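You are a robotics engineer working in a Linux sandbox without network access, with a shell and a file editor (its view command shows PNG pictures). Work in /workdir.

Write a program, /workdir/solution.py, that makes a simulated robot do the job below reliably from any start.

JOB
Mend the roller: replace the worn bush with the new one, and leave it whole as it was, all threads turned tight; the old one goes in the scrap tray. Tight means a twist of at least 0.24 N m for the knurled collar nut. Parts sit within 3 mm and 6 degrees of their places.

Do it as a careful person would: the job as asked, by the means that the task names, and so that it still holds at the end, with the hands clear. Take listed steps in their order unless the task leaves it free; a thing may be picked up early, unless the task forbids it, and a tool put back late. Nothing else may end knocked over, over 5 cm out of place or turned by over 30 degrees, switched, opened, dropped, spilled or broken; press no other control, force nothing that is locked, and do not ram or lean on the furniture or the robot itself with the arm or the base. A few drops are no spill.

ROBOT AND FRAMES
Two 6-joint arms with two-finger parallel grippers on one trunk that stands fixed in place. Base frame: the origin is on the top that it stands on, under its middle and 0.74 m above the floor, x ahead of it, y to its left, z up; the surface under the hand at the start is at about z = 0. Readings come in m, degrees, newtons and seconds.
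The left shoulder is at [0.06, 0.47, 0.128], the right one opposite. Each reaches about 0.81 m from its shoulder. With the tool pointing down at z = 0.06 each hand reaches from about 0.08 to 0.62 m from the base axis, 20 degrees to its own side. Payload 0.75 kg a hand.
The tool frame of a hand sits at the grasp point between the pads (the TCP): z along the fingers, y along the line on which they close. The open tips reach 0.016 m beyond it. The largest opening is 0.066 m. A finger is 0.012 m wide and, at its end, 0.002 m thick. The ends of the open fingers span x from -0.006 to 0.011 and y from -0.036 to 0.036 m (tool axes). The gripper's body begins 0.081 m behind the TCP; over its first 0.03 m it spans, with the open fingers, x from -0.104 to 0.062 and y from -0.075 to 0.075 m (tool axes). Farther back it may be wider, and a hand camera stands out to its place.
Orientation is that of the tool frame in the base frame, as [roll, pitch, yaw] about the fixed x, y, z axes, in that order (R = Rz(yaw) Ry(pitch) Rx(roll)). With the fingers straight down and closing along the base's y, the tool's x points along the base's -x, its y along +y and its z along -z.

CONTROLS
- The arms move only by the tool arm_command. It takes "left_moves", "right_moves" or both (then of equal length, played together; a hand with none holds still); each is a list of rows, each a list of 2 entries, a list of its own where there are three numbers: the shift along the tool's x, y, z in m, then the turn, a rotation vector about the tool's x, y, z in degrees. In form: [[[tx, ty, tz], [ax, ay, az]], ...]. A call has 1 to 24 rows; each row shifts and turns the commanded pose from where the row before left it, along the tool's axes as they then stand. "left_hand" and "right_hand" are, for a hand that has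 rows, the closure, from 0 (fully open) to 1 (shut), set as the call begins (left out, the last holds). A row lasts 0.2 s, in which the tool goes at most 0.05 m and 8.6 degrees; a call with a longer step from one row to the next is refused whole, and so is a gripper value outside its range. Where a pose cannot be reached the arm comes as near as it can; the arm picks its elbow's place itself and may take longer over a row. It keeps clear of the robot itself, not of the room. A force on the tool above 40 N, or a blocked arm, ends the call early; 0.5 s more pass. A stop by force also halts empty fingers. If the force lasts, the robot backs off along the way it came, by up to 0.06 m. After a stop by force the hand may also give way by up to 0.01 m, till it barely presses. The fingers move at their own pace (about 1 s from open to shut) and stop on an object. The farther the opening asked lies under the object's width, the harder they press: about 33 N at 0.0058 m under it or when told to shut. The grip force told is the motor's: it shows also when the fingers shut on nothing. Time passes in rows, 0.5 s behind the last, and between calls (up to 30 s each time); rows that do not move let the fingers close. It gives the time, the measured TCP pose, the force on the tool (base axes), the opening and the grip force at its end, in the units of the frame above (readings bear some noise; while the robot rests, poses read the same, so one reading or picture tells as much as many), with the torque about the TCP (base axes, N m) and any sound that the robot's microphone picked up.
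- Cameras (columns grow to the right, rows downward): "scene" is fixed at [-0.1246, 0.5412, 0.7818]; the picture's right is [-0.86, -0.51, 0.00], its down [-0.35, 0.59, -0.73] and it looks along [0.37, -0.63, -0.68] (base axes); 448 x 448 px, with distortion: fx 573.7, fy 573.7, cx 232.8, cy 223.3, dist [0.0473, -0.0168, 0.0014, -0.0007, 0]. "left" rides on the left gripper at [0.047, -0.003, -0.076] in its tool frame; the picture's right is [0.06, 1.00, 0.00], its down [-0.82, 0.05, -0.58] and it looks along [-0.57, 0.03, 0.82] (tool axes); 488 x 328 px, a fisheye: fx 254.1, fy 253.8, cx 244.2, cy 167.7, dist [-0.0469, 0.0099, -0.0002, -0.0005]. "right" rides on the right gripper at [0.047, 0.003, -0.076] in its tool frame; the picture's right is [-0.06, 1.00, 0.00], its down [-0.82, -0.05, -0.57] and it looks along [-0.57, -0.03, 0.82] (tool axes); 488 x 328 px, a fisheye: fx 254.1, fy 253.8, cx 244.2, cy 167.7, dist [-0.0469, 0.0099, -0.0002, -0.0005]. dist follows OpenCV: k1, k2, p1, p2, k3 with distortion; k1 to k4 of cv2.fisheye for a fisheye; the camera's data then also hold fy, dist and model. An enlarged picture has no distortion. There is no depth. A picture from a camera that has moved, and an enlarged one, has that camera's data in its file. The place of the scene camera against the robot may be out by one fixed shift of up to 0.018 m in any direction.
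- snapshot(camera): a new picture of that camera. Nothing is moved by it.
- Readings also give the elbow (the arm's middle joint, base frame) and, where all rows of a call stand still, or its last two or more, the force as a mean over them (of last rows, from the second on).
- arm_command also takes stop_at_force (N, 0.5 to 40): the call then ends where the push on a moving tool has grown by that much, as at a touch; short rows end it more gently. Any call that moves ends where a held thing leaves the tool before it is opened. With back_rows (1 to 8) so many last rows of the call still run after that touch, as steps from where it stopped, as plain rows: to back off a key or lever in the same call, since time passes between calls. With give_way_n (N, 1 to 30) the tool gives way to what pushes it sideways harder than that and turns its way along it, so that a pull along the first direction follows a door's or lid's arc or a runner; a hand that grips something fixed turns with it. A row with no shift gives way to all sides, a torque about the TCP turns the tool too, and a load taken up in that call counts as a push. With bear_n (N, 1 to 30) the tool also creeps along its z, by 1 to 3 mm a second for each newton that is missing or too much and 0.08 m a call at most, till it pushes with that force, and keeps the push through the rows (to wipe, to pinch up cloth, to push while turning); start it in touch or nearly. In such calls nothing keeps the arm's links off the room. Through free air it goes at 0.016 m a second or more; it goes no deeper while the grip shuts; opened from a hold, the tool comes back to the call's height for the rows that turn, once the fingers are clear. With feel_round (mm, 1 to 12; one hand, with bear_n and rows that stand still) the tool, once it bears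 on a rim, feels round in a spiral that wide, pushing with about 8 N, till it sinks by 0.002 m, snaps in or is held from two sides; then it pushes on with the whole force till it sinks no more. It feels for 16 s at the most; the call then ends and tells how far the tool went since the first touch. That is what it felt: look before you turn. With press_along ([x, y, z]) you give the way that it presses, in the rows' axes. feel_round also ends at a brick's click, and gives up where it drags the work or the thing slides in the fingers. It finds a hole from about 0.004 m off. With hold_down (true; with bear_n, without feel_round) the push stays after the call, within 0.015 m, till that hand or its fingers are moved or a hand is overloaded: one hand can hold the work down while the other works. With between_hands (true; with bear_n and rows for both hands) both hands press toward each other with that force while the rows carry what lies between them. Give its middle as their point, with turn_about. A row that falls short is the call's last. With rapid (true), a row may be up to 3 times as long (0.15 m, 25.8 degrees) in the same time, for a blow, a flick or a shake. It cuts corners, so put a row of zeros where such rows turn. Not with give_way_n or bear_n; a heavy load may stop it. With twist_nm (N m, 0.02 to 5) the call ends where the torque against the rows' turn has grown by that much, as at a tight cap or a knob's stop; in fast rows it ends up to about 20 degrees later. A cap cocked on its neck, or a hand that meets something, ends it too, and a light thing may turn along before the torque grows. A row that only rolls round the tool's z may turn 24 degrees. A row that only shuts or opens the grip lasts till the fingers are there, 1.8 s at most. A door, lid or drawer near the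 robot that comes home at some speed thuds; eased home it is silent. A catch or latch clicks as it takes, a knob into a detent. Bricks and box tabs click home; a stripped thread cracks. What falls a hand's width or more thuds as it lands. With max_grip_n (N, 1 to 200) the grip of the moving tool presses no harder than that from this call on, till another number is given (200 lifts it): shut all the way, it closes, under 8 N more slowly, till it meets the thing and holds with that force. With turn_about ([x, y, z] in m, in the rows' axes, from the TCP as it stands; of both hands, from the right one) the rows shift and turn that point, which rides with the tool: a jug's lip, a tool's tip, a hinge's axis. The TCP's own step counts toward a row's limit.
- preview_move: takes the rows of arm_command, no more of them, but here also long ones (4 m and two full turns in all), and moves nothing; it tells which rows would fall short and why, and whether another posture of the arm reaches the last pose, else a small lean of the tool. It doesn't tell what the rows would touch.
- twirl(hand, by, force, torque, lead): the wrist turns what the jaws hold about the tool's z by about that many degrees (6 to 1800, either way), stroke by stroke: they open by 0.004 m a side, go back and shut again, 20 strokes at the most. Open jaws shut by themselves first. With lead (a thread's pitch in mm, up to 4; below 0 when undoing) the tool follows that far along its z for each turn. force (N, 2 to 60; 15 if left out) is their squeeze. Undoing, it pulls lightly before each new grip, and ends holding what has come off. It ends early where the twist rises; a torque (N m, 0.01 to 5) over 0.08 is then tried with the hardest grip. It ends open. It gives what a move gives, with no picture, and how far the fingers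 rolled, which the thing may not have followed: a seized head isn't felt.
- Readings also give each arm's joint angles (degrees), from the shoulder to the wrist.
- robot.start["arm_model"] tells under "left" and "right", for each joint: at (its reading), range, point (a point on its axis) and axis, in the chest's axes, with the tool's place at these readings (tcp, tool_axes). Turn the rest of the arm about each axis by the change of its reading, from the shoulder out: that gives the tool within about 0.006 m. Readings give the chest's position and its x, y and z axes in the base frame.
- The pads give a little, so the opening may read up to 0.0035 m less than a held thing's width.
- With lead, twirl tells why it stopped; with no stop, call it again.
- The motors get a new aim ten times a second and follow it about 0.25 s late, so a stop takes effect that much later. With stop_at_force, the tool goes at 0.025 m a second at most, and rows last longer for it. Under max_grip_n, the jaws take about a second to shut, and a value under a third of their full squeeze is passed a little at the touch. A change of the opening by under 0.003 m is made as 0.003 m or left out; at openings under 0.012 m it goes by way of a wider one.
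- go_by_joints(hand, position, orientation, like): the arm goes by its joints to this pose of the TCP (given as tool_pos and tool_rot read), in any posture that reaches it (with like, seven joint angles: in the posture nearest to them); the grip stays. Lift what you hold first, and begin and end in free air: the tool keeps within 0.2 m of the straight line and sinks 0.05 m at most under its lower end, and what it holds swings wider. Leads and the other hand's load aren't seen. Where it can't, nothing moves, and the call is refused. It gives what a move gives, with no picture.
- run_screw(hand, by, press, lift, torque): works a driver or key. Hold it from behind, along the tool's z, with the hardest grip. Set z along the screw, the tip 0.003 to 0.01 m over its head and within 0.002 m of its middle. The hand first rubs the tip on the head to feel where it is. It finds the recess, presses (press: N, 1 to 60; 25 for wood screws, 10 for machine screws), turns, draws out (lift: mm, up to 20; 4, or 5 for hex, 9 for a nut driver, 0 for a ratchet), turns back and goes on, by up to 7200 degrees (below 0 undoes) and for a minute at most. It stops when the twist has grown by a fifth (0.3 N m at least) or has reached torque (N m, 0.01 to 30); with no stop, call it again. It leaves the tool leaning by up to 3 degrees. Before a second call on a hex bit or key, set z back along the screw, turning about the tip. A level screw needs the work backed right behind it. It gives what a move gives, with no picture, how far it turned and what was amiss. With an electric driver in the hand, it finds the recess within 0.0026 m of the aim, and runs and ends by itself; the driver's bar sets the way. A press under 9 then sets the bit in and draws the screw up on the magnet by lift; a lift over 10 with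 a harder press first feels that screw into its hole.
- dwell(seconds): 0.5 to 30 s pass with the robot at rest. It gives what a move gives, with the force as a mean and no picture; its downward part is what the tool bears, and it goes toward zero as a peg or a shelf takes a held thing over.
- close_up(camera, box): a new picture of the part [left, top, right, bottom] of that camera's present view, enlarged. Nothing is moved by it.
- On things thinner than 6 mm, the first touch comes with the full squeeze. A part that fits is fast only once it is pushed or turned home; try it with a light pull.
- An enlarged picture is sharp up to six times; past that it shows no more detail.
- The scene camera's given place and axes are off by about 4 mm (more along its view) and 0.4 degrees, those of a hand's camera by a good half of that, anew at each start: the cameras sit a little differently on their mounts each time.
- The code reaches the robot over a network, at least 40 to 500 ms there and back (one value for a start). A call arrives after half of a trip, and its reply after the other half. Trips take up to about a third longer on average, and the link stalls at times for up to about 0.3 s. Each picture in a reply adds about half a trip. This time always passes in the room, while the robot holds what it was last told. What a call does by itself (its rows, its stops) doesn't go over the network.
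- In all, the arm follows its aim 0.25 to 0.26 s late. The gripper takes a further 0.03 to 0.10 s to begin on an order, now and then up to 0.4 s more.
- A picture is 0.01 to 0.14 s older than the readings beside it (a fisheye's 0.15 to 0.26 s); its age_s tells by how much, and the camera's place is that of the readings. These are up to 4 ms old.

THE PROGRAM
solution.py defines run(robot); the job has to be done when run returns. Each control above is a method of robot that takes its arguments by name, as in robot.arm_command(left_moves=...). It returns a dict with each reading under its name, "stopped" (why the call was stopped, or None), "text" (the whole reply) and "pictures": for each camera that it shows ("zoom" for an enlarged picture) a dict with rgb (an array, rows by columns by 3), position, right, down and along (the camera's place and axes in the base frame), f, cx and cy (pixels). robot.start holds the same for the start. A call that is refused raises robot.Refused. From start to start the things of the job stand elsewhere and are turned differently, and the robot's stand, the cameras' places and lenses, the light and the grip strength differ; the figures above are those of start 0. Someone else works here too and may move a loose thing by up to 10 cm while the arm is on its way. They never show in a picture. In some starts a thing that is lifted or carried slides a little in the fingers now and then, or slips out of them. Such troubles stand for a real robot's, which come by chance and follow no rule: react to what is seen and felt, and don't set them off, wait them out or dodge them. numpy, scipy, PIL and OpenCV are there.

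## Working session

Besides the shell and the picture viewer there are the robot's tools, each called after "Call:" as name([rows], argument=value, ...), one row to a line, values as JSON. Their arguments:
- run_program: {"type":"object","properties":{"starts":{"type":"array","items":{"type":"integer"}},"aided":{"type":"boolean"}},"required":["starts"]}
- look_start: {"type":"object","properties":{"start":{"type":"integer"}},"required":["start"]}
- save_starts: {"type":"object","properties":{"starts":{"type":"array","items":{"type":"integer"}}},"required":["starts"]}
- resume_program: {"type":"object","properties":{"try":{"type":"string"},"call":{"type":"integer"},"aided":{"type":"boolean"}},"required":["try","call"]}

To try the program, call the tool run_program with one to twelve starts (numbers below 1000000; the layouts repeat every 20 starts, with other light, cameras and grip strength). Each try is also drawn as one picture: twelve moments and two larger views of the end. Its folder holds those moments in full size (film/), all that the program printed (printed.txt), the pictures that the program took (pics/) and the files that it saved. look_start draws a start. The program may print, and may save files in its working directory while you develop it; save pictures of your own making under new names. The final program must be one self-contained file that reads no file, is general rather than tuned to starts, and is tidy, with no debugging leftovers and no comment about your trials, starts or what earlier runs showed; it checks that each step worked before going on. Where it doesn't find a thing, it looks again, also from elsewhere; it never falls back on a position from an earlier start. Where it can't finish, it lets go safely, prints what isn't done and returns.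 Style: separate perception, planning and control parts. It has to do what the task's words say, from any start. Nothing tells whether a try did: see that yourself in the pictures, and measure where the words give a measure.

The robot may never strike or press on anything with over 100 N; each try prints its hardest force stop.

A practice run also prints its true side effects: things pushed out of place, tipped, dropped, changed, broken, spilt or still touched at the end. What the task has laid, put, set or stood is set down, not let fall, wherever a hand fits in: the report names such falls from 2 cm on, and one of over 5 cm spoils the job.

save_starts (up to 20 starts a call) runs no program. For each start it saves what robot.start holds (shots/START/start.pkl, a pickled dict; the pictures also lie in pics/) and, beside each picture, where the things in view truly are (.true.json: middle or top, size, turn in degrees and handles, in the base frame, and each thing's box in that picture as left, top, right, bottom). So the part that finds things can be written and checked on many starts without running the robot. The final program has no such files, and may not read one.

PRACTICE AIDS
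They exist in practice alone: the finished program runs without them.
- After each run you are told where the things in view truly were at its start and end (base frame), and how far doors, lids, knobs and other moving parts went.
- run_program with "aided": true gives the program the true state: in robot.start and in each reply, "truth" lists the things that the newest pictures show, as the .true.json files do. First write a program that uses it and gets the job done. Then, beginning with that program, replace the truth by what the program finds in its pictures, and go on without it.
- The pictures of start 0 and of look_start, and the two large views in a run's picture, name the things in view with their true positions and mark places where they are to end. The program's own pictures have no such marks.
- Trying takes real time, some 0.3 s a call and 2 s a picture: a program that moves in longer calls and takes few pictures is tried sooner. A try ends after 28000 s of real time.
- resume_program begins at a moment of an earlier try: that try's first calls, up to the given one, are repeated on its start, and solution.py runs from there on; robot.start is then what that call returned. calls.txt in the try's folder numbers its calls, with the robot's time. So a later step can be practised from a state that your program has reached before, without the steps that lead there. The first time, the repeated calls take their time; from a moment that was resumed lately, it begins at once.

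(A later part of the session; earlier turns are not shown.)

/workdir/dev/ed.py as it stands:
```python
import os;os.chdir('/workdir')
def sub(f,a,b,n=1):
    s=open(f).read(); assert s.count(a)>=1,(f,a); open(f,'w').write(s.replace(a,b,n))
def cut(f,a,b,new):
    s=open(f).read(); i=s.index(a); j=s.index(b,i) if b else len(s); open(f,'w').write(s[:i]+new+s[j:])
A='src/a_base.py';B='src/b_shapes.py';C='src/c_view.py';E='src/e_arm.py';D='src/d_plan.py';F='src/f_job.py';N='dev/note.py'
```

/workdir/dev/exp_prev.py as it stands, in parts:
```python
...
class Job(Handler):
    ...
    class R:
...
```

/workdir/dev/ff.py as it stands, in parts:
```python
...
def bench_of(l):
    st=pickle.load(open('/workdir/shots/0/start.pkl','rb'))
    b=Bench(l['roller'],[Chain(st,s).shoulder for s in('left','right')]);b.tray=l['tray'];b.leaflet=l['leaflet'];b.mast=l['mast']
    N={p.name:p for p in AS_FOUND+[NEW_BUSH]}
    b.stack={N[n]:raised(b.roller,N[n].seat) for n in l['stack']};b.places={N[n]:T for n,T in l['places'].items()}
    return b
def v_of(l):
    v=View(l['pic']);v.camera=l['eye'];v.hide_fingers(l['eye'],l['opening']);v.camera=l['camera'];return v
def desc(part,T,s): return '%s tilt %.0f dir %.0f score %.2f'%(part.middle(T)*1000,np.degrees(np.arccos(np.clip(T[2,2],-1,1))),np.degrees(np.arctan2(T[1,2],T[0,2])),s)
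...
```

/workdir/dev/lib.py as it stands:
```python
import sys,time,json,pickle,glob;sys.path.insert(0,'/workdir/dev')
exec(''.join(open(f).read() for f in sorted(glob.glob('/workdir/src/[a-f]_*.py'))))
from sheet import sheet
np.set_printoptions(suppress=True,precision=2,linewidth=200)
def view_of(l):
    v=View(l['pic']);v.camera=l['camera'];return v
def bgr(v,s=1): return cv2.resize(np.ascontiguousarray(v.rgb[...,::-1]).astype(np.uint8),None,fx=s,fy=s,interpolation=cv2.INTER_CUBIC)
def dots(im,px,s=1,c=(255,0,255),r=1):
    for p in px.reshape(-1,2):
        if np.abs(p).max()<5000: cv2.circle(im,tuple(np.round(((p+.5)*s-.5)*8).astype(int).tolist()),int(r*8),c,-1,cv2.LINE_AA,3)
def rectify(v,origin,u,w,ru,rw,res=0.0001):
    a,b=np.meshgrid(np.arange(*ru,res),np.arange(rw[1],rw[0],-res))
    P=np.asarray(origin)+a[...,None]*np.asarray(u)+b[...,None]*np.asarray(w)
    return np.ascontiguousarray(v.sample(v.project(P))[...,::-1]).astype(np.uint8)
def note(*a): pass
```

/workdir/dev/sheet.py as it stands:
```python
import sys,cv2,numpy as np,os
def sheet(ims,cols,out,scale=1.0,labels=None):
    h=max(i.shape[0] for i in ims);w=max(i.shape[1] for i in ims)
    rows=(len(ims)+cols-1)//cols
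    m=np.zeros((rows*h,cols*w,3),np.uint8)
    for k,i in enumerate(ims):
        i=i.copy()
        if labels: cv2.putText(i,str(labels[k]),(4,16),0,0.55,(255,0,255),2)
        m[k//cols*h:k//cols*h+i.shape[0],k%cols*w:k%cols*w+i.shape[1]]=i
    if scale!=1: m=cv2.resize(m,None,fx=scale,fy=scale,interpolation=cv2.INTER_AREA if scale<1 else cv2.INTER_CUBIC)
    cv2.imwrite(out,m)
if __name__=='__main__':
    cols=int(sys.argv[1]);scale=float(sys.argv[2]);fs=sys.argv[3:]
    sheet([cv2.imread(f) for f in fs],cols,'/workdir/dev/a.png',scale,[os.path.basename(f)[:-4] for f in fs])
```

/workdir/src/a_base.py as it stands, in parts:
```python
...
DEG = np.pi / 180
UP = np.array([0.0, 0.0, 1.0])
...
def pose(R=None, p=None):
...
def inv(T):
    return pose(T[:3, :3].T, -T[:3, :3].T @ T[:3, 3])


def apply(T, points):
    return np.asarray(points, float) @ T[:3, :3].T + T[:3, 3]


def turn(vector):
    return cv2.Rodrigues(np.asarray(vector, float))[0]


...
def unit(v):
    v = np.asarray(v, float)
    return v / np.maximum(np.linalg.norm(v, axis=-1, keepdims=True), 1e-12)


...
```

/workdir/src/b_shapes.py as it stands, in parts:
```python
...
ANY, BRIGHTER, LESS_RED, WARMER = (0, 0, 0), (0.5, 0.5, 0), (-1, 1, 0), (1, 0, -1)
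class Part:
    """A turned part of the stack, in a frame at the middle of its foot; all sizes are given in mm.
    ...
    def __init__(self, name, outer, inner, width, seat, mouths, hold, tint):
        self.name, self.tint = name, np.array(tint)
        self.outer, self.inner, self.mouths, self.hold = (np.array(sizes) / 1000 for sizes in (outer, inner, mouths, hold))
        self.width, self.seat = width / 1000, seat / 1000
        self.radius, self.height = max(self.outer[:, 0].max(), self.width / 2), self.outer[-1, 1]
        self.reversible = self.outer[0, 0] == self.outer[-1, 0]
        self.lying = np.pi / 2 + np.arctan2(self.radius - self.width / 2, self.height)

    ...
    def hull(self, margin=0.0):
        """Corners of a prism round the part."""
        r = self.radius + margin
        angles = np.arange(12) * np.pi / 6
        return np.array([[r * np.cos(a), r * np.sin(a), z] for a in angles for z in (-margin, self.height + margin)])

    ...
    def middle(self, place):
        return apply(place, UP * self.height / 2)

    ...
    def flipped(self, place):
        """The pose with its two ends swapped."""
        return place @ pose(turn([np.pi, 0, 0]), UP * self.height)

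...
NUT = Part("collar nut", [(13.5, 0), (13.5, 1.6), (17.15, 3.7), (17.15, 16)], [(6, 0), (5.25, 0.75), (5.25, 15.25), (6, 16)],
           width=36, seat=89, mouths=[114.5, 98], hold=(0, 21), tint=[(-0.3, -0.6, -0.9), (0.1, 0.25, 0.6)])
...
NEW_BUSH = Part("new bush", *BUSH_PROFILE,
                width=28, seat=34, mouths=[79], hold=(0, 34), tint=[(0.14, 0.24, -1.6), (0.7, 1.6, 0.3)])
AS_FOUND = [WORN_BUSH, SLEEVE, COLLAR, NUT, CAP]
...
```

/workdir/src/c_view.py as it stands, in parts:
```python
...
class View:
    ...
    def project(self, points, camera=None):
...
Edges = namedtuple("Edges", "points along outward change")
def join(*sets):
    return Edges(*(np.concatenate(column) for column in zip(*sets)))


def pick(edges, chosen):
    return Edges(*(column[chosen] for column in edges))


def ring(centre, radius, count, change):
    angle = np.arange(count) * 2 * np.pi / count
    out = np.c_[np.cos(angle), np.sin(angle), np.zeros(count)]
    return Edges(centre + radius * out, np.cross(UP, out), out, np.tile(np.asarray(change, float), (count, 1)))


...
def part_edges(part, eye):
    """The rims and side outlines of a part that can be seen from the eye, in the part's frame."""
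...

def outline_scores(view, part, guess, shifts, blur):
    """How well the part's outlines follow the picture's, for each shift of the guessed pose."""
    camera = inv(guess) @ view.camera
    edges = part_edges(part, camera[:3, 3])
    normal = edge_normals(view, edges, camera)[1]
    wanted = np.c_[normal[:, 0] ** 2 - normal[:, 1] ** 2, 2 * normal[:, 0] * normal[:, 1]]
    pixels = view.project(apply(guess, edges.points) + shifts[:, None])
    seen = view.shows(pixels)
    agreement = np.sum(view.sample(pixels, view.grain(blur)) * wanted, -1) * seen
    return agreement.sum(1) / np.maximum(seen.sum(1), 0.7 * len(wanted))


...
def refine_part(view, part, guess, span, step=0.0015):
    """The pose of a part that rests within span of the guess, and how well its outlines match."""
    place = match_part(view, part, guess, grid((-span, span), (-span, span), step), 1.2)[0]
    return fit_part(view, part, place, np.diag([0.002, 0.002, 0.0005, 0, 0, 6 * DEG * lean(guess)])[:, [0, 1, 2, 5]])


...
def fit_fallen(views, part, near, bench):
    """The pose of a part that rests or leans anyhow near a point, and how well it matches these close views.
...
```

```bash
cd /workdir; cat dev/g2.py dev/ff.py dev/ff4.py; grep -n "examined collar nut\|  look\|spot collar\|EXP\|TROUBLE" runs/031_start105/notes.txt | grep -B2 -A1 "examined collar nut \[249\|EXP drop collar" | cut -c1-170 | head -50
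```

```text
from ff import *
# run:k:part ...  enlarged crops round a part (held, else place, else on pin)
N={p.name:p for p in AS_FOUND+[NEW_BUSH]};ims=[];cache={}
for a in sys.argv[1:]:
    run,k,name=a.split(':');k=int(k);p=[v for n,v in N.items() if name in n][0]
    LOG=cache.setdefault(run,None) or pickle.load(open('/workdir/runs/%s/log.pkl'%run,'rb'))[0];cache[run]=LOG
    l=LOG[k];v=v_of(l)
    if l['part']==p.name: T=l['tool']@l['held']
    elif p.name in l['places']: T=l['places'][p.name]
    elif p.name in l['stack']: T=raised(l['roller'],p.seat)
    else: T=next(x['places'][p.name] for x in LOG[k:] if p.name in x['places'])
    c=v.project(p.middle(T));r=max(24,int(np.abs(v.project(apply(T,p.hull()))-c).max()*1.15))
    im=cv2.getRectSubPix(np.ascontiguousarray(v.rgb[...,::-1]).astype(np.uint8),(2*r,2*r),tuple(map(float,c)))
    im=cv2.resize(im,(400,400),interpolation=cv2.INTER_CUBIC);cv2.putText(im,a,(5,20),0,.55,(255,255,255),1);ims.append(im)
while len(ims)%4: ims.append(ims[0]*0)
cv2.imwrite('a.png',np.vstack([np.hstack(ims[i:i+4]) for i in range(0,len(ims),4)]))
from lib import *
def bench_of(l):
    st=pickle.load(open('/workdir/shots/0/start.pkl','rb'))
    b=Bench(l['roller'],[Chain(st,s).shoulder for s in('left','right')]);b.tray=l['tray'];b.leaflet=l['leaflet'];b.mast=l['mast']
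    N={p.name:p for p in AS_FOUND+[NEW_BUSH]}
    b.stack={N[n]:raised(b.roller,N[n].seat) for n in l['stack']};b.places={N[n]:T for n,T in l['places'].items()}
    return b
def v_of(l):
    v=View(l['pic']);v.camera=l['eye'];v.hide_fingers(l['eye'],l['opening']);v.camera=l['camera'];return v
def desc(part,T,s): return '%s tilt %.0f dir %.0f score %.2f'%(part.middle(T)*1000,np.degrees(np.arccos(np.clip(T[2,2],-1,1))),np.degrees(np.arctan2(T[1,2],T[0,2])),s)
def draw(v,part,T,s=1.5):
    im=bgr(v,s);dots(im,v.project(apply(T,part_edges(part,(inv(T)@v.camera)[:3,3]).points)),s,(0,255,0),.6);return im
if __name__=='__main__':
    ims=[]
    LOG,_=pickle.load(open('/workdir/runs/025_start5/log.pkl','rb'));b=bench_of(LOG[41])
    t=time.time();G=search_fallen(v_of(LOG[41]),WORN_BUSH,b);print(time.time()-t)
    for g in sorted(G,key=lambda g:-g[1])[:4]: print(desc(WORN_BUSH,*g))
    V=[v_of(LOG[i]) for i in (41,43)]
    t=time.time();T,s=fit_fallen(V,WORN_BUSH,np.array([.31,.085,.03]),b);print(time.time()-t,desc(WORN_BUSH,T,s))
    ims+=[draw(v,WORN_BUSH,T) for v in V]
    LOG,_=pickle.load(open('/workdir/runs/025_start4/log.pkl','rb'))
    L=open('/workdir/runs/025_start4/notes.txt').read().split('SLIP steel')[1].split('\n');i=[int(l.split()[1]) for l in L if l.startswith('  look')][1]
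    b=bench_of(LOG[i]);G=search_fallen(v_of(LOG[i]),SLEEVE,b)
    for g in sorted(G,key=lambda g:-g[1])[:4]: print(desc(SLEEVE,*g))
    V=[v_of(LOG[k]) for k in (i-1,i)]
    T,s=fit_fallen(V,SLEEVE,np.array([.07,.19,.03]),b);print(desc(SLEEVE,T,s))
    ims+=[draw(v,SLEEVE,T) for v in V]
    cv2.imwrite('a.png',np.vstack([np.hstack(ims[:2]),np.hstack(ims[2:])]))
from ff import *
run,name=sys.argv[1:3];K=[int(k) for k in sys.argv[3:]] or [0]
part={p.name:p for p in AS_FOUND+[NEW_BUSH]}[name]
LOG,_=pickle.load(open(f'/workdir/runs/{run}/log.pkl','rb'))
L=open(f'/workdir/runs/{run}/notes.txt').read().split('\n');ims=[]
for k in K:
    j=[j for j,l in enumerate(L) if l.startswith('  examined '+name)][k]
    I=[int(l.split()[1]) for l in L[:j] if l.startswith('  look')][-2:]
    g=[l for l in L[:j] if l.startswith('  guess')][-1];near=np.array(g.split('[')[1].split(']')[0].split(),float)/1000
    print(*[l for l in L[:j] if l.startswith('  look')][-2:],L[j],sep='\n')
    V=[v_of(LOG[i]) for i in I];T,s=fit_fallen(V,part,near,bench_of(LOG[I[0]]));print(desc(part,T,s))
    ims.append(np.hstack([draw(v,part,T) for v in V]))
cv2.imwrite('a.png',np.vstack(ims))
92:  look 37 left t 480.7 fix [ 0.2  0.6 -0. ] 0.81 120 at [ -0.1  -0.2 146.4] 31
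93:EXP upright collar nut after 0 set-downs, truth [([0.289, 0.149, 0.133], 0)]
94:EXP drop collar nut tilt 89 at [260. 410.   0.] truth [([0.249, 0.381, 0.018], 90)]
96:  look 38 left t 510.3 fix [-0.1  1.4  0.2] 0.63 50 at [-28.1 251.6 167.9] 0
98:  look 39 left t 521.3 fix [ 0.3 -1.  -0.4] 1.0 54 at [ 12.  218.8 107. ] 76
99:  look 40 left t 527.3 fix [ 0.2  0.5 -0.8] 0.85 124 at [-67.2 178.2 107. ] -23
100:  examined collar nut [249.  388.   19.1] tilt 90 dir 90 0.27 truth [([0.249, 0.381, 0.018], 90, 0.0)]
101:  look 41 left t 550.2 fix [0. 0. 0.] 1.0 18 at [-29.5 252.  170.3] 110
--
135:  look 59 left t 821.3 fix [0. 0. 0.] 1.0 12 at [ 10.4 243.1 108.5] 81
136:  look 60 left t 827.1 fix [-0.2  0.2 -0.1] 1.0 27 at [-22.  337.5 108.6] -18
137:  examined collar nut [249.  389.   18.1] tilt 90 dir 88 0.4 truth [([0.249, 0.381, 0.018], 90, 0.0)]
139:  look 61 left t 844.9 fix [0. 0. 0.] 0.0 0 at [-40.3 246.   75.6] 88
--
145:  look 63 left t 859.9 fix [-0.  -0.9 -0.7] 1.0 54 at [ 18.3 217.6 108. ] 77
146:  look 64 left t 865.9 fix [-0.4  0.3 -0. ] 1.0 60 at [-16.7 289.7 108.1] -23
147:  examined collar nut [249.  389.   19.1] tilt 90 dir 90 0.36 truth [([0.249, 0.381, 0.018], 90, 0.0)]
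149:  look 65 left t 887.1 fix [0. 0. 0.] 0.0 0 at [-40.1 243.6  77.4] 90
--
155:  look 67 left t 903.6 fix [ 0.2 -0.7 -0.6] 1.0 54 at [ 17.7 219.1 109.2] 78
156:  look 68 left t 909.7 fix [-0.2  0.3  0.2] 0.98 59 at [-14.1 287.4 109.6] -23
157:  examined collar nut [249.  388.   18.1] tilt 90 dir 90 0.34 truth [([0.249, 0.381, 0.018], 90, 0.0)]
159:  look 69 left t 932.5 fix [0. 0. 0.] 0.0 0 at [-44.2 244.6  74.6] 90
--
165:  look 71 left t 949.6 fix [-0.2 -0.7 -0.4] 0.98 53 at [ 18.2 218.1 108.7] 77
166:  look 72 left t 955.8 fix [-0.1  0.2 -0.2] 1.0 62 at [-15.8 288.2 108.3] -23
167:  examined collar nut [249.  389.   17.1] tilt 90 dir 90 0.36 truth [([0.249, 0.381, 0.018], 90, 0.0)]
169:  look 73 left t 977.9 fix [0. 0. 0.] 0.0 0 at [-41.5 243.9  75.1] 90
--
175:  look 75 left t 994.6 fix [-0.2 -0.8 -0.7] 1.0 54 at [ 16.9 218.5 106.6] 77
176:  look 76 left t 1000.4 fix [-0.1 -0.1 -0.1] 1.0 60 at [-15.2 287.4 109.1] -23
177:  examined collar nut [249.  389.   17.1] tilt 90 dir 90 0.35 truth [([0.249, 0.381, 0.018], 90, 0.0)]
179:  look 77 left t 1018.5 fix [0. 0. 0.] 0.0 0 at [-41.5 244.4  76.1] 90
--
185:  look 79 left t 1035.0 fix [-0.1 -0.5 -0.7] 1.0 54 at [ 17.5 218.8 107.7] 77
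186:  look 80 left t 1041.0 fix [-0.3  0.3  0.2] 0.98 61 at [-15.4 290.  110.6] -23
187:  examined collar nut [249.  389.   19.1] tilt 90 dir 90 0.36 truth [([0.249, 0.381, 0.018], 90, 0.0)]
189:  look 81 left t 1060.7 fix [0. 0. 0.] 0.0 0 at [-41.1 243.6  75.1] 90
--
195:  look 83 left t 1078.4 fix [ 0.1 -0.6 -0.6] 1.0 54 at [ 17.1 218.2 107.2] 77
196:  look 84 left t 1084.5 fix [-0.2 -0.   0.1] 0.98 61 at [-15.6 286.9 108.2] -23
197:  examined collar nut [249.  389.   19.1] tilt 90 dir 90 0.34 truth [([0.249, 0.381, 0.018], 90, 0.0)]
199:  look 85 left t 1105.6 fix [0. 0. 0.] 0.0 0 at [-41.1 247.1  76.7] 90
--
205:  look 87 left t 1122.3 fix [ 0.  -0.5 -0.4] 1.0 53 at [ 18.9 219.8 107.3] 77
206:  look 88 left t 1128.3 fix [-0.2  0.   0.1] 1.0 64 at [-17.  286.3 110.3] -23
207:  examined collar nut [249.  389.   19.1] tilt 90 dir 88 0.35 truth [([0.249, 0.381, 0.018], 90, 0.0)]
209:  look 89 left t 1146.4 fix [0. 0. 0.] 1.0 9 at [-41.5 245.2  77.3] 88
--
215:  look 91 left t 1162.7 fix [ 0.  -0.5 -0.4] 0.98 54 at [ 12.9 217.2 105.9] 77
```

```bash
cd /workdir/dev; cat > g3.py <<'E'
from ff import *
# run part "x y z(mm) tilt dir" k...
N={p.name:p for p in AS_FOUND+[NEW_BUSH]};run,name,spec=sys.argv[1:4];p=[v for n,v in N.items() if n.endswith(name)][0]
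x,y,z,t,d=map(float,spec.split());R=turn(UP*d*DEG)@turn([0,t*DEG,0]);T0=pose(R,np.array([x,y,z])/1000-R@UP*p.height/2)
LOG=pickle.load(open('/workdir/runs/%s/log.pkl'%run,'rb'))[0];top=[];bot=[]
for k in map(int,sys.argv[4:]):
    v=v_of(LOG[k]);T,s=refine_part(v,p,T0,0.008);c=v.project(p.middle(T));r=max(24,int(np.abs(v.project(apply(T,p.hull()))-c).max()*1.2))
    im=cv2.resize(cv2.getRectSubPix(np.ascontiguousarray(v.rgb[...,::-1]).astype(np.uint8),(2*r,2*r),tuple(map(float,c))),(380,380),interpolation=cv2.INTER_CUBIC);top.append(im.copy())
    for q in (v.project(apply(T,part_edges(p,(inv(T)@v.camera)[:3,3]).points))-c+r)*380/(2*r): cv2.circle(im,tuple(np.round(q).astype(int).tolist()),1,(0,255,0),-1)
    cv2.putText(im,'%d %.2f'%(k,s),(5,20),0,.55,(255,255,255),1);bot.append(im)
cv2.imwrite('a.png',np.vstack([np.hstack(top),np.hstack(bot)]))
E
python3 g3.py 031_start105 nut "249 389 18 90 90" 39 40 60 61
```

```text
(no output)
```

View /workdir/dev/a.png

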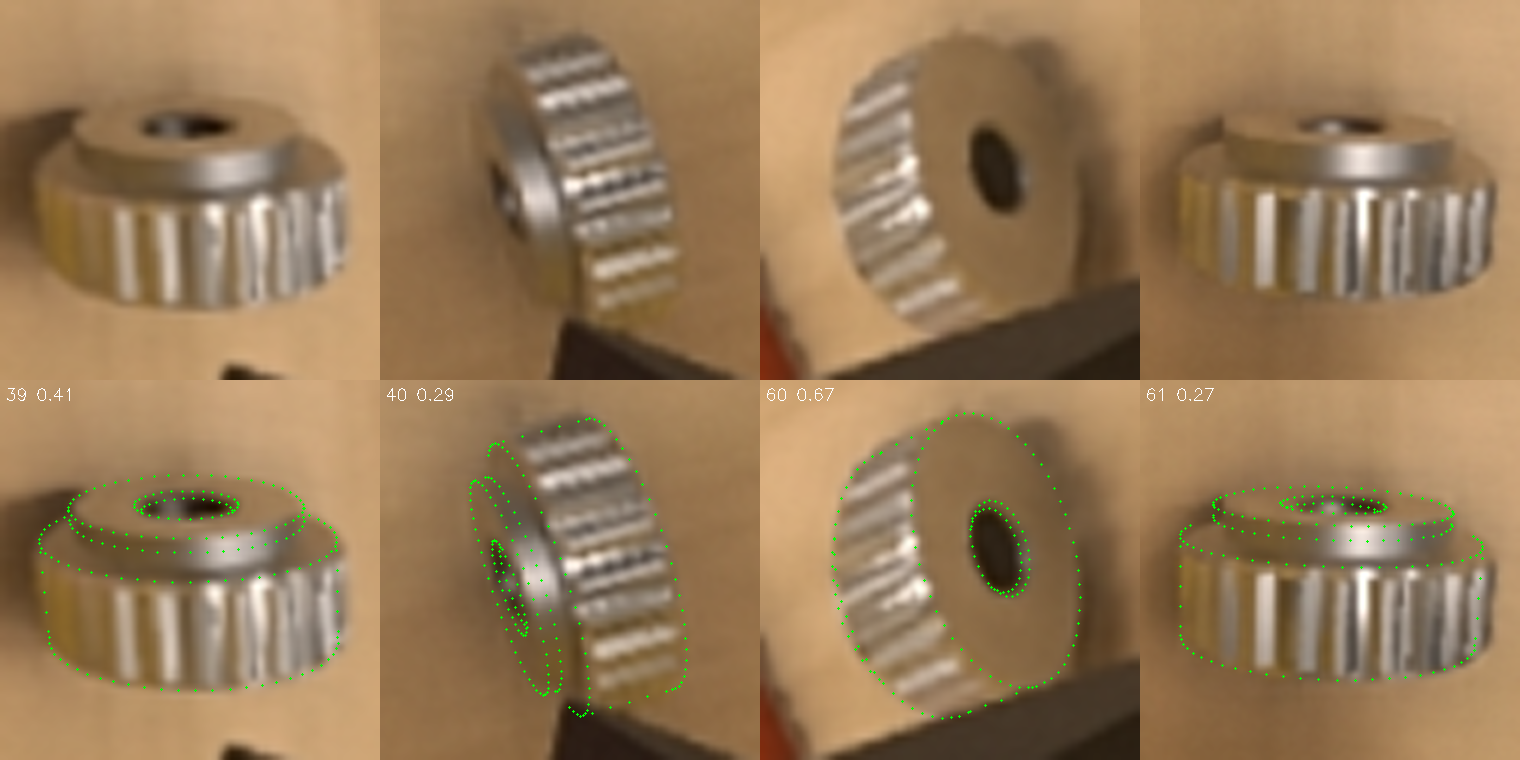

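```bash
cd /workdir/dev; cat lib.py | head -8; cat flip.py; grep -n "examined collar nut\|spot collar nut\|held collar nut\|  look" ../runs/031_start108/notes.txt ../runs/030_start115/notes.txt | grep -B1 "nut" | grep -A1 -B1 "180\|-1. \|-1.\]\|tilt 5" | cut -c1-190 | head -40
```

```text
import sys,time,json,pickle,glob;sys.path.insert(0,'/workdir/dev')
exec(''.join(open(f).read() for f in sorted(glob.glob('/workdir/src/[a-f]_*.py'))))
from sheet import sheet
np.set_printoptions(suppress=True,precision=2,linewidth=200)
def view_of(l):
    v=View(l['pic']);v.camera=l['camera'];return v
def bgr(v,s=1): return cv2.resize(np.ascontiguousarray(v.rgb[...,::-1]).astype(np.uint8),None,fx=s,fy=s,interpolation=cv2.INTER_CUBIC)
def dots(im,px,s=1,c=(255,0,255),r=1):
from ff import *
import re
N={p.name:p for p in AS_FOUND+[NEW_BUSH]}
part=N[sys.argv[1]];res=[]
for f in sorted(glob.glob('/workdir/runs/%s/notes.txt'%sys.argv[2])):
    L=open(f).read().split('\n');ks=[int(L[i-1].split()[1]) for i,l in enumerate(L) if l.startswith('  spot '+part.name) and L[i-1].startswith('  look')]
    if not ks: continue
    LOG,_=pickle.load(open(f.replace('notes.txt','log.pkl'),'rb'))
    for k in ks:
        l=LOG[k]
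        if 'places' not in l or part.name not in l['places']: continue
        v=v_of(l);T=l['places'][part.name];g=part.middle(T)*[1,1,0]+UP*part.extent(T)[0]
        a=refine_part(v,part,part.resting(g,np.eye(3)),.015)[1];b=refine_part(v,part,part.resting(g,turn([0,np.pi,0])),.015)[1]
        t=[x['tilt'] for x in l['truth'] or [] if x['name'].endswith(part.name)]
        print(f.split('/')[-2],k,t,'up %.2f inv %.2f'%(a,b),end=' | ' );res.append(a-b)
    print()
../runs/031_start108/notes.txt:117:  look 43 left t 546.3 fix [-0.4 -0.2 -0.1] 0.97 29 at [-220.2  -53.7  108.3] -77
../runs/031_start108/notes.txt:118:  examined collar nut [141. 130.   8.] tilt 180 dir 2 0.58 truth [([0.132, 0.109, 0.008], 180, -97.0)]
../runs/031_start108/notes.txt:120:  look 44 left t 562.2 fix [ 0.1 -0.2 -0.2] 0.91 92 at [-162.1  -41.6   74. ] -15
../runs/031_start108/notes.txt:121:  spot collar nut (array([141.4, 129.9,  15.5]), array([ 0.,  0., -1.])) 0.65
../runs/031_start108/notes.txt:123:  held collar nut [ 2.7 -0.1 -2.1] [49.4 -0.1] 0.54 0.0347
--
--
../runs/031_start108/notes.txt:131:  look 47 left t 607.1 fix [ 0.  0. -0.] 0.89 81 at [-180.4  -56.9   73.1] -21
../runs/031_start108/notes.txt:132:  spot collar nut (array([116.8, 114.9,  17. ]), array([-0.9,  0.4,  0. ])) 0.37
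--
../runs/031_start108/notes.txt:138:  look 49 left t 643.8 fix [-0.3 -0.5 -0.2] 0.83 75 at [-120.5   -5.3  129. ] -52
../runs/031_start108/notes.txt:140:  held collar nut [16.3 -1.  11.1] [-50.1   0. ] 0.61 0.034
--
--
../runs/031_start108/notes.txt:148:  look 52 left t 674.9 fix [0.2 0.3 0. ] 0.76 68 at [-186.6  -63.8   75.7] 0
../runs/031_start108/notes.txt:149:  spot collar nut [113.1 107.   -1. ] 0.71
--
--
../runs/031_start108/notes.txt:179:  look 64 left t 836.7 fix [0. 0. 0.] 1.0 12 at [ 18.3 255.   75.4] 94
../runs/031_start108/notes.txt:180:  spot collar nut (array([321.4, 403.6,  17.3]), array([-0.1,  1. ,  0. ])) 0.36
../runs/031_start108/notes.txt:182:  held collar nut [13.1  0.  14.7] [-43.8  -0.2] 0.58 0.035
--
../runs/030_start115/notes.txt:61:  look 25 left t 279.4 fix [ 0.4  0.3 -0.2] 0.72 108 at [-123.6  186.3  107.7] -58
../runs/030_start115/notes.txt:62:  examined collar nut [173. 287.   6.] tilt 5 dir 37 0.68 truth [([0.166, 0.282, 0.008], 180, 165.0)]
--
```

```bash
cd /workdir/dev; grep -n "examined collar nut\|spot collar nut\|held collar nut\|  look" ../runs/031_start108/notes.txt | sed -n '/look 41 /,/look 70 /p' | cut -c1-170 | grep -B1 nut | grep -v "^--" | cut -c1-130
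cat > nutfit.py <<'E'
from ff import *
L5=pickle.load(open('/workdir/runs/031_start105/log.pkl','rb'))[0];L8=pickle.load(open('/workdir/runs/031_start108/log.pkl','rb'))[0];L1=pickle.load(open('/workdir/runs/030_start115/log.pkl','rb'))[0]
def P(p,x,y,z,t,d):
    R=turn(UP*d*DEG)@turn([0,t*DEG,0]);return pose(R,np.array([x,y,z])/1000-R@UP*p.height/2)
C=[(v_of(L5[k]),(249,389,18,90,90)) for k in(39,40,59,61,65,64)]+[(v_of(L8[k]),(141,130,8,180,0)) for k in(42,43,44)]+[(v_of(L1[k]),(173,287,8,180,0)) for k in(24,25)]+[(v_of(L8[47]),(110,118,18,90,156)),(v_of(L8[64]),(321,411,18,90,96))]
for outer in([(13.5, 0), (13.5, 1.6), (17.15, 3.7), (17.15, 16)],[(13.3,0),(13.3,3.5),(17.15,3.6),(17.15,16)],[(13.3,0),(13.3,4),(17.15,4.01),(17.15,16)],[(13.5,0),(13.5,4),(17.5,4.01),(17.5,16)],[(13.5,0),(13.5,4),(17.15,4.01),(17.15,16)],[(13.5,0),(13.5,3),(17.15,4.01),(17.15,16)],[(13,0),(13,4),(17.15,4.01),(17.15,16)],[(13.5,0),(13.5,4.5),(17.15,4.51),(17.15,16)],[(13.5,0),(13.5,4),(18,4.01),(18,16)]):
  for inner in ([(6, 0), (5.25, 0.75), (5.25, 15.25), (6, 16)],[(5.4,0),(5.4,16)]):
    p=Part('n',outer,inner,36,89,[114.5,98],(0,21),NUT.tint)
    s=[refine_part(v,p,P(p,*a),0.008)[1] for v,a in C];print(outer[1:3],len(inner),np.round(s,2),round(np.mean(s),3))
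E
python3 nutfit.py
```

```text
117:  look 43 left t 546.3 fix [-0.4 -0.2 -0.1] 0.97 29 at [-220.2  -53.7  108.3] -77
118:  examined collar nut [141. 130.   8.] tilt 180 dir 2 0.58 truth [([0.132, 0.109, 0.008], 180, -97.0)]
120:  look 44 left t 562.2 fix [ 0.1 -0.2 -0.2] 0.91 92 at [-162.1  -41.6   74. ] -15
121:  spot collar nut (array([141.4, 129.9,  15.5]), array([ 0.,  0., -1.])) 0.65
123:  held collar nut [ 2.7 -0.1 -2.1] [49.4 -0.1] 0.54 0.0347
124:  look 45 left t 583.3 fix [ 0.1  0.2 -0.2] 0.96 74 at [-156.6   31.4  129.8] -22
126:  held collar nut [ 2.7 -0.1 -2.1] [49.4 -0.1] 0.29 0.0347
131:  look 47 left t 607.1 fix [ 0.  0. -0.] 0.89 81 at [-180.4  -56.9   73.1] -21
132:  spot collar nut (array([116.8, 114.9,  17. ]), array([-0.9,  0.4,  0. ])) 0.37
134:  look 48 left t 616.9 fix [0. 0. 0.] 0.91 10 at [-201.5  -49.7   75.1] 159
135:  spot collar nut (array([117. , 113.1,  16.8]), array([-0.9,  0.4,  0. ])) 0.37
137:  held collar nut [15.2 -0.4 14.6] [-50.2  -0. ] 0.4 0.034
138:  look 49 left t 643.8 fix [-0.3 -0.5 -0.2] 0.83 75 at [-120.5   -5.3  129. ] -52
140:  held collar nut [16.3 -1.  11.1] [-50.1   0. ] 0.61 0.034
145:  look 51 left t 670.3 fix [0. 0. 0.] 1.0 20 at [-186.6  -63.9   76.6] -52
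146:  spot collar nut [113.  107.   -0.5] 0.77
148:  look 52 left t 674.9 fix [0.2 0.3 0. ] 0.76 68 at [-186.6  -63.8   75.7] 0
149:  spot collar nut [113.1 107.   -1. ] 0.71
156:  look 55 left t 731.5 fix [0. 0. 0.] 0.92 23 at [ 30.8 301.9 106.6] -12
157:  examined collar nut [322.  411.   15.1] tilt 90 dir 94 0.34 truth [([0.31, 0.389, 0.018], 90, -175.0)]
159:  look 56 left t 751.3 fix [0. 0. 0.] 1.0 12 at [ 20.1 254.8  73.4] 94
160:  spot collar nut (array([321.7, 403.7,  15.2]), array([-0.1,  1. ,  0. ])) 0.34
166:  look 59 left t 773.4 fix [0. 0. 0.] 0.96 24 at [ 31.9 302.3 106.1] -12
167:  examined collar nut [322.  411.   15.1] tilt 90 dir 94 0.34 truth [([0.31, 0.389, 0.018], 90, -175.0)]
169:  look 60 left t 793.3 fix [0. 0. 0.] 0.58 7 at [ 18.7 254.4  73.3] 94
170:  spot collar nut (array([321.6, 404.2,  15.4]), array([-0.1,  1. ,  0. ])) 0.3
176:  look 63 left t 814.5 fix [0. 0. 0.] 1.0 25 at [ 30.  303.2 106.4] -12
177:  examined collar nut [321.  411.   17.1] tilt 90 dir 94 0.35 truth [([0.31, 0.389, 0.018], 90, -175.0)]
179:  look 64 left t 836.7 fix [0. 0. 0.] 1.0 12 at [ 18.3 255.   75.4] 94
180:  spot collar nut (array([321.4, 403.6,  17.3]), array([-0.1,  1. ,  0. ])) 0.36
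182:  held collar nut [13.1  0.  14.7] [-43.8  -0.2] 0.58 0.035
183:  look 65 left t 861.5 fix [-0.6 -0.  -0.5] 0.9 38 at [-17.  351.5 129.5] 24
185:  held collar nut [13.1  0.1 14.7] [-43.7  -0.2] 0.65 0.035
190:  look 67 left t 885.4 fix [-0.8 -0.9 -0.2] 0.87 27 at [ 15.  266.9  74.7] 23
191:  spot collar nut [319.7 438.8  -0.1] 0.67
193:  look 68 left t 888.7 fix [0. 0. 0.] 1.0 18 at [ 18.3 269.2  75.8] 0
194:  spot collar nut [319.9 439.   -0.1] 0.74
197:  held collar nut [ 0.1 -0.1 18.2] [-0.1  0. ] 0.53 0.0352
198:  look 69 left t 907.9 fix [0. 0. 0.] 0.55 22 at [-151.8   61.3  127.8] 0
200:  held collar nut [-0.4 -0.1 18.8] [0.1 0. ] 0.54 0.0352
[(13.5, 1.6), (17.15, 3.7)] 4 [0.41 0.29 0.28 0.27 0.29 0.49 0.73 0.72 0.65 0.72 0.74 0.36 0.36] 0.484
[(13.5, 1.6), (17.15, 3.7)] 2 [0.42 0.29 0.29 0.27 0.3  0.47 0.69 0.68 0.61 0.69 0.71 0.39 0.38] 0.477
[(13.3, 3.5), (17.15, 3.6)] 4 [0.5  0.36 0.34 0.35 0.37 0.52 0.73 0.72 0.65 0.73 0.75 0.4  0.44] 0.527
[(13.3, 3.5), (17.15, 3.6)] 2 [0.52 0.37 0.34 0.38 0.4  0.5  0.7  0.68 0.61 0.7  0.72 0.42 0.47] 0.524
[(13.3, 4), (17.15, 4.01)] 4 [0.51 0.37 0.39 0.37 0.39 0.51 0.73 0.71 0.65 0.73 0.75 0.41 0.45] 0.536
[(13.3, 4), (17.15, 4.01)] 2 [0.52 0.39 0.4  0.4  0.41 0.5  0.69 0.68 0.61 0.7  0.72 0.43 0.47] 0.533
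[(13.5, 4), (17.5, 4.01)] 4 [0.5  0.37 0.36 0.36 0.39 0.51 0.72 0.7  0.62 0.71 0.73 0.41 0.43] 0.523
[(13.5, 4), (17.5, 4.01)] 2 [0.51 0.39 0.37 0.38 0.41 0.5  0.68 0.66 0.56 0.68 0.7  0.43 0.45] 0.516
[(13.5, 4), (17.15, 4.01)] 4 [0.5  0.36 0.36 0.36 0.38 0.51 0.71 0.7  0.63 0.72 0.74 0.39 0.43] 0.524
[(13.5, 4), (17.15, 4.01)] 2 [0.51 0.38 0.36 0.39 0.4  0.49 0.68 0.67 0.59 0.7  0.7  0.43 0.46] 0.52
[(13.5, 3), (17.15, 4.01)] 4 [0.48 0.35 0.33 0.33 0.35 0.51 0.72 0.71 0.64 0.72 0.74 0.4  0.42] 0.514
[(13.5, 3), (17.15, 4.01)] 2 [0.49 0.36 0.34 0.36 0.37 0.49 0.69 0.68 0.6  0.7  0.71 0.43 0.44] 0.511
[(13, 4), (17.15, 4.01)] 4 [0.52 0.37 0.39 0.38 0.4  0.51 0.74 0.73 0.66 0.73 0.76 0.4  0.46] 0.542
[(13, 4), (17.15, 4.01)] 2 [0.53 0.39 0.4  0.41 0.42 0.5  0.71 0.69 0.62 0.71 0.73 0.43 0.49] 0.541
[(13.5, 4.5), (17.15, 4.51)] 4 [0.49 0.36 0.36 0.36 0.38 0.5  0.7  0.7  0.63 0.72 0.74 0.39 0.43] 0.52
[(13.5, 4.5), (17.15, 4.51)] 2 [0.49 0.38 0.38 0.39 0.4  0.48 0.67 0.67 0.58 0.69 0.71 0.42 0.45] 0.515
[(13.5, 4), (18, 4.01)] 4 [0.5  0.38 0.36 0.37 0.4  0.5  0.69 0.67 0.6  0.67 0.67 0.39 0.42] 0.509
[(13.5, 4), (18, 4.01)] 2 [0.5  0.4  0.37 0.39 0.41 0.49 0.66 0.63 0.54 0.63 0.61 0.4  0.44] 0.497
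```

```bash
cd /workdir; cp -r src dev/src_v4; python3 - <<'E'
exec(open('/workdir/dev/ed.py').read())
sub(B,"[(13.5, 0), (13.5, 1.6), (17.15, 3.7), (17.15, 16)]","[(13, 0), (13, 4), (17.15, 4.01), (17.15, 16)]")
sub(B,"""        self.reversible = self.outer[0, 0] == self.outer[-1, 0]
""","""        self.reversible, self.ribbed = self.outer[0, 0] == self.outer[-1, 0], self.radius > self.outer[:, 0].max()
""")
sub(C,'''def outline_scores(view, part, guess, shifts, blur):
    """How well the part's outlines follow the picture's, for each shift of the guessed pose."""
    camera = inv(guess) @ view.camera
    edges = part_edges(part, camera[:3, 3])
''','''def rib_edges(part, eye):
    """Points on the ribs of a knurled part where its wall squarely faces the eye, in the part's frame."""
    wall = join(*(ring([0, 0, z], part.radius, 48, ANY) for z in np.linspace(0.4, 0.85, 5) * part.height))
    wall = pick(wall, (np.sum(wall.outward * unit(eye - wall.points), 1) > 0.72) & part.ribbed)
    return Edges(wall.points, np.cross(wall.outward, wall.along), wall.along, wall.change)


def outline_scores(view, part, guess, shifts, blur):
    """How well the part's outlines follow the picture's, for each shift of the guessed pose."""
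    camera = inv(guess) @ view.camera
    edges = join(part_edges(part, camera[:3, 3]), rib_edges(part, camera[:3, 3]))
''')
E
cd dev; cat > nutfit2.py <<'E'
exec(open('nutfit.py').read().split('for outer')[0])
s=[refine_part(v,NUT,P(NUT,*a),0.008)[1] for v,a in C];print(np.round(s,2))
s=[refine_part(v,NUT,NUT.flipped(P(NUT,*a)),0.008)[1] for v,a in C];print('flipped',np.round(s,2))
s=[refine_part(v,NUT,P(NUT,*a[:2],8,0,0),0.015)[1] for v,a in C];print('upright',np.round(s,2))
E
python3 nutfit2.py; cat > ff6.py <<'E'
from ff import *
from multiprocessing import Pool
run,name=sys.argv[1:3];part={p.name:p for p in AS_FOUND+[NEW_BUSH]}[name]
LOG,_=pickle.load(open(f'/workdir/runs/{run}/log.pkl','rb'));L=open(f'/workdir/runs/{run}/notes.txt').read().split('\n')
J=[j for j,l in enumerate(L) if l.startswith('  examined '+name)]
def f(j):
    I=[int(l.split()[1]) for l in L[:j] if l.startswith('  look')][-2:]
    g=[l for l in L[:j] if l.startswith('  guess')][-1];near=np.array(g.split('[')[1].split(']')[0].split(),float)/1000
    t=time.time();V=[v_of(LOG[i]) for i in I];T,s=fit_fallen(V,part,near,bench_of(LOG[I[0]]));return '%s g %s | %s | was %s | %.0fs'%(I,g.split()[-1],desc(part,T,s),L[j].split(name)[1].split('truth')[0],time.time()-t)
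cv2.setNumThreads(1)
with Pool(int(sys.argv[4]) if len(sys.argv)>4 else 4) as p: print('\n'.join(p.map(f,eval('J['+sys.argv[3]+']'))))
E
nproc; time OMP_NUM_THREADS=1 python3 ff6.py 031_start105 "collar nut" :10
```

```text
[0.57 0.47 0.47 0.47 0.47 0.54 0.74 0.73 0.66 0.73 0.76 0.47 0.51]
flipped [0.39 0.35 0.33 0.3  0.3  0.29 0.69 0.65 0.61 0.73 0.73 0.37 0.36]
upright [0.34 0.26 0.32 0.21 0.22 0.21 0.69 0.61 0.61 0.73 0.72 0.27 0.25]
2
[39, 40] g 0.88 | [249.   388.    19.15] tilt 90 dir 92 score 0.43 | was  [249.  388.   19.1] tilt 90 dir 90 0.27  | 31s
[42, 43] g 1.0 | [-45. 659.  12.] tilt 180 dir 5 score -0.11 | was  [-46. 657.  11.] tilt 180 dir -7 -0.11  | 30s
[45, 46] g 0.73 | [-47.  20.  12.] tilt 180 dir 13 score -0.01 | was  [-58.   24.   17.7] tilt 51 dir -11 0.1  | 28s
[47, 48] g 1.05 | [-107.    150.     13.15] tilt 90 dir 0 score 0.13 | was  [-105.   148.    18.1] tilt 90 dir 178 0.25  | 28s
[49, 50] g 1.03 | [-104.    153.     17.15] tilt 90 dir 177 score 0.14 | was  [-105.   176.    13.1] tilt 90 dir 2 0.28  | 30s
[52, 53] g 0.45 | [367.7 249.3  39. ] tilt 180 dir 2 score -0.10 | was  [342.7 277.3  51.6] tilt 114 dir -137 0.08  | 30s
[56, 57] g 0.47 | [355.4 218.1  40. ] tilt 180 dir 5 score 0.10 | was  [417.4 167.1  21.9] tilt 123 dir 173 0.32  | 29s
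[59, 60] g 0.63 | [249.   389.    18.15] tilt 90 dir 90 score 0.47 | was  [249.  389.   18.1] tilt 90 dir 88 0.4  | 28s
[63, 64] g 0.86 | [249.   389.    17.15] tilt 90 dir 90 score 0.46 | was  [249.  389.   19.1] tilt 90 dir 90 0.36  | 12s
[67, 68] g 0.86 | [249.   388.    18.15] tilt 90 dir 90 score 0.44 | was  [249.  388.   18.1] tilt 90 dir 90 0.34  | 12s
real	1m10.318s
user	2m17.479s
sys	0m0.887s
```

```bash
cd /workdir/dev; python3 flip.py "collar nut" "02[5-9]_start*" 2>&1 | cut -c1-260; python3 flip.py "collar nut" "03[01]_start1[01][0234789]" | cut -c1-400;  python3 flip.py "collar nut" "030_start115" | cut -c1-400
```

```text
025_start0 24 [0] up 0.70 inv 0.44 | 025_start0 67 [0] up 0.71 inv 0.43 | 025_start0 70 [0] up 0.81 inv 0.49 | 
025_start2 24 [0] up 0.73 inv 0.46 | 025_start2 71 [0] up 0.69 inv 0.43 | 
025_start5 24 [0] up 0.67 inv 0.40 | 
025_start6 24 [0] up 0.69 inv 0.45 | 025_start6 73 [0] up 0.69 inv 0.41 | 
026_start10 24 [0] up 0.65 inv 0.41 | 026_start10 67 [0] up 0.66 inv 0.43 | 
026_start3 24 [0] up 0.65 inv 0.42 | 026_start3 79 [0] up 0.67 inv 0.44 | 
026_start5 24 [0] up 0.70 inv 0.44 | 
026_start7 23 [0] up 0.62 inv 0.41 | 026_start7 66 [0] up 0.67 inv 0.43 | 
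027_start12 76 [0] up 0.72 inv 0.43 | 
027_start13 24 [0] up 0.66 inv 0.40 | 027_start13 78 [0] up 0.66 inv 0.40 | 
027_start5 24 [0] up 0.71 inv 0.44 | 027_start5 83 [0] up 0.74 inv 0.47 | 
027_start8 25 [0] up 0.72 inv 0.46 | 027_start8 71 [0] up 0.72 inv 0.46 | 
027_start9 23 [0] up 0.57 inv 0.35 | 
028_start11 24 [0] up 0.69 inv 0.44 | 
028_start3 23 [0] up 0.68 inv 0.44 | 
028_start5 24 [0] up 0.66 inv 0.39 | 
029_start11 24 [0] up 0.72 inv 0.46 | 
029_start3 24 [0] up 0.67 inv 0.42 | 
029_start5 24 [0] up 0.69 inv 0.45 | 
030_start104 26 [0] up 0.69 inv 0.44 | 030_start104 72 [0] up 0.66 inv 0.42 | 
030_start107 23 [0] up 0.68 inv 0.42 | 030_start107 83 [0] up 0.70 inv 0.43 | 
030_start110 23 [0] up 0.75 inv 0.49 | 
030_start113 23 [0] up 0.67 inv 0.44 | 
031_start108 44 [180] up 0.61 inv 0.66 | 031_start108 47 [90] up 0.29 inv 0.28 | 031_start108 48 [90] up 0.34 inv 0.30 | 031_start108 51 [0] up 0.77 inv 0.47 | 031_start108 52 [0] up 0.71 inv 0.45 | 031_start108 56 [90] up 0.28 inv 0.27 | 031_start108 60 [90] up 0.29 inv 0.29 | 031_start108 64 [90] up 0.25 inv 0.29 | 031_start108 67 [0] up 0.66 inv 0.42 | 031_start108 68 [0] up 0.74 inv 0.47 | 031
030_start115 81 [180] up 0.63 inv 0.67 | 
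```

```bash
cd /workdir; grep -B3 "TROUBLE" runs/031_start105/notes.txt | cut -c1-170; grep -v "^  look\|^  push" runs/031_start108/notes.txt | sed -n '/EXP drop thrust/,$p' | cut -c1-170 | head -40
```

```text
  look 194 left t 2333.7 fix [0. 0. 0.] 0.0 0 at [239.3 236.3 102.7] -16
  examined collar nut [684.  333.   11.2] tilt 43 dir -2 0.35 truth [([0.249, 0.381, 0.018], 90, 0.0)]
pick_up left collar nut call 600
TROUBLE the hand has no room to take the collar nut
--
pick_up left collar nut call 753
  look 246 left t 3003.8 fix [0.3 0.2 0.5] 0.74 77 at [121.7  35.8  78. ] -3
  spot collar nut (array([427. , 204.5,  24. ]), array([-0.9,  0. , -0.5])) 0.38
TROUBLE the fingers missed the collar nut
--
  look 438 right t 4933.4 fix [ 0.1  0.  -0.4] 0.53 36 at [ 232.4 -461.1  107.3] 127
  look 439 right t 4939.0 fix [0. 0. 0.] 0.0 0 at [ 251.5 -454.1  107.5] 26
  examined collar nut [ 661.  -164.    15.8] tilt 139 dir -174 0.29 truth [([0.249, 0.381, 0.018], 90, 0.0)]
TROUBLE the collar nut is nowhere in sight
--
  look 502 left t 5656.1 fix [ 0.3 -0.4 -0.1] 0.92 197 at [-20.4  19.9 189.9] -45
  examined collar nut [311.3 189.6  47.1] tilt 90 dir 65 0.36 truth [([0.249, 0.381, 0.018], 90, 0.0)]
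pick_up left collar nut call 1355
TROUBLE the hand has no room to take the collar nut
--
  look 596 right t 6605.5 fix [0. 0. 0.] 0.0 0 at [ 277.9 -541.7  107.7] 111
  look 597 right t 6611.2 fix [0. 0. 0.] 0.0 0 at [ 259.8 -465.2  107.7] 12
  examined collar nut [ 671.  -333.    18.9] tilt 123 dir -177 0.15 truth [([0.249, 0.381, 0.018], 90, 0.0)]
TROUBLE the collar nut is nowhere in sight
--
  look 664 right t 7366.6 fix [0. 0. 0.] 0.0 0 at [ -56.8 -406.2  111.6] 154
  look 665 right t 7372.5 fix [0. 0. 0.] 0.92 22 at [  18.3 -388.1  110.4] 54
  examined collar nut [ 260.  -185.    17.1] tilt 90 dir 4 0.23 truth [([0.249, 0.381, 0.018], 90, 0.0)]
TROUBLE the collar nut is nowhere in sight
--
  look 729 right t 8061.1 fix [0. 0. 0.] 0.0 0 at [ 253.1 -453.2  103.7] 27
  examined collar nut [ 661.  -167.    17.8] tilt 138 dir -177 0.25 truth [([0.249, 0.381, 0.018], 90, 0.0)]
  guess collar nut [ 650. -415.    8.] 0.43
TROUBLE the collar nut is nowhere in sight
EXP drop thrust collar tilt 81 at [200.  20.   0.] truth [([0.217, 0.015, 0.005], 0)]
find thrust collar call 402
  height thrust collar [290.8 170.7  97.8] 0.48
take_off thrust collar call 404
TROUBLE the fingers missed the thrust collar
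recover  call 414
take_off thrust collar call 420
TROUBLE the fingers missed the thrust collar
recover  call 427
take_off thrust collar call 433
TROUBLE the fingers missed the thrust collar
recover  call 446
take_off thrust collar call 452
TROUBLE the fingers missed the thrust collar
truth [('roller leaflet', [0.525, 0.242], -92.0), ('scrap tray', [0.31, -0.2], -93.0)]
```

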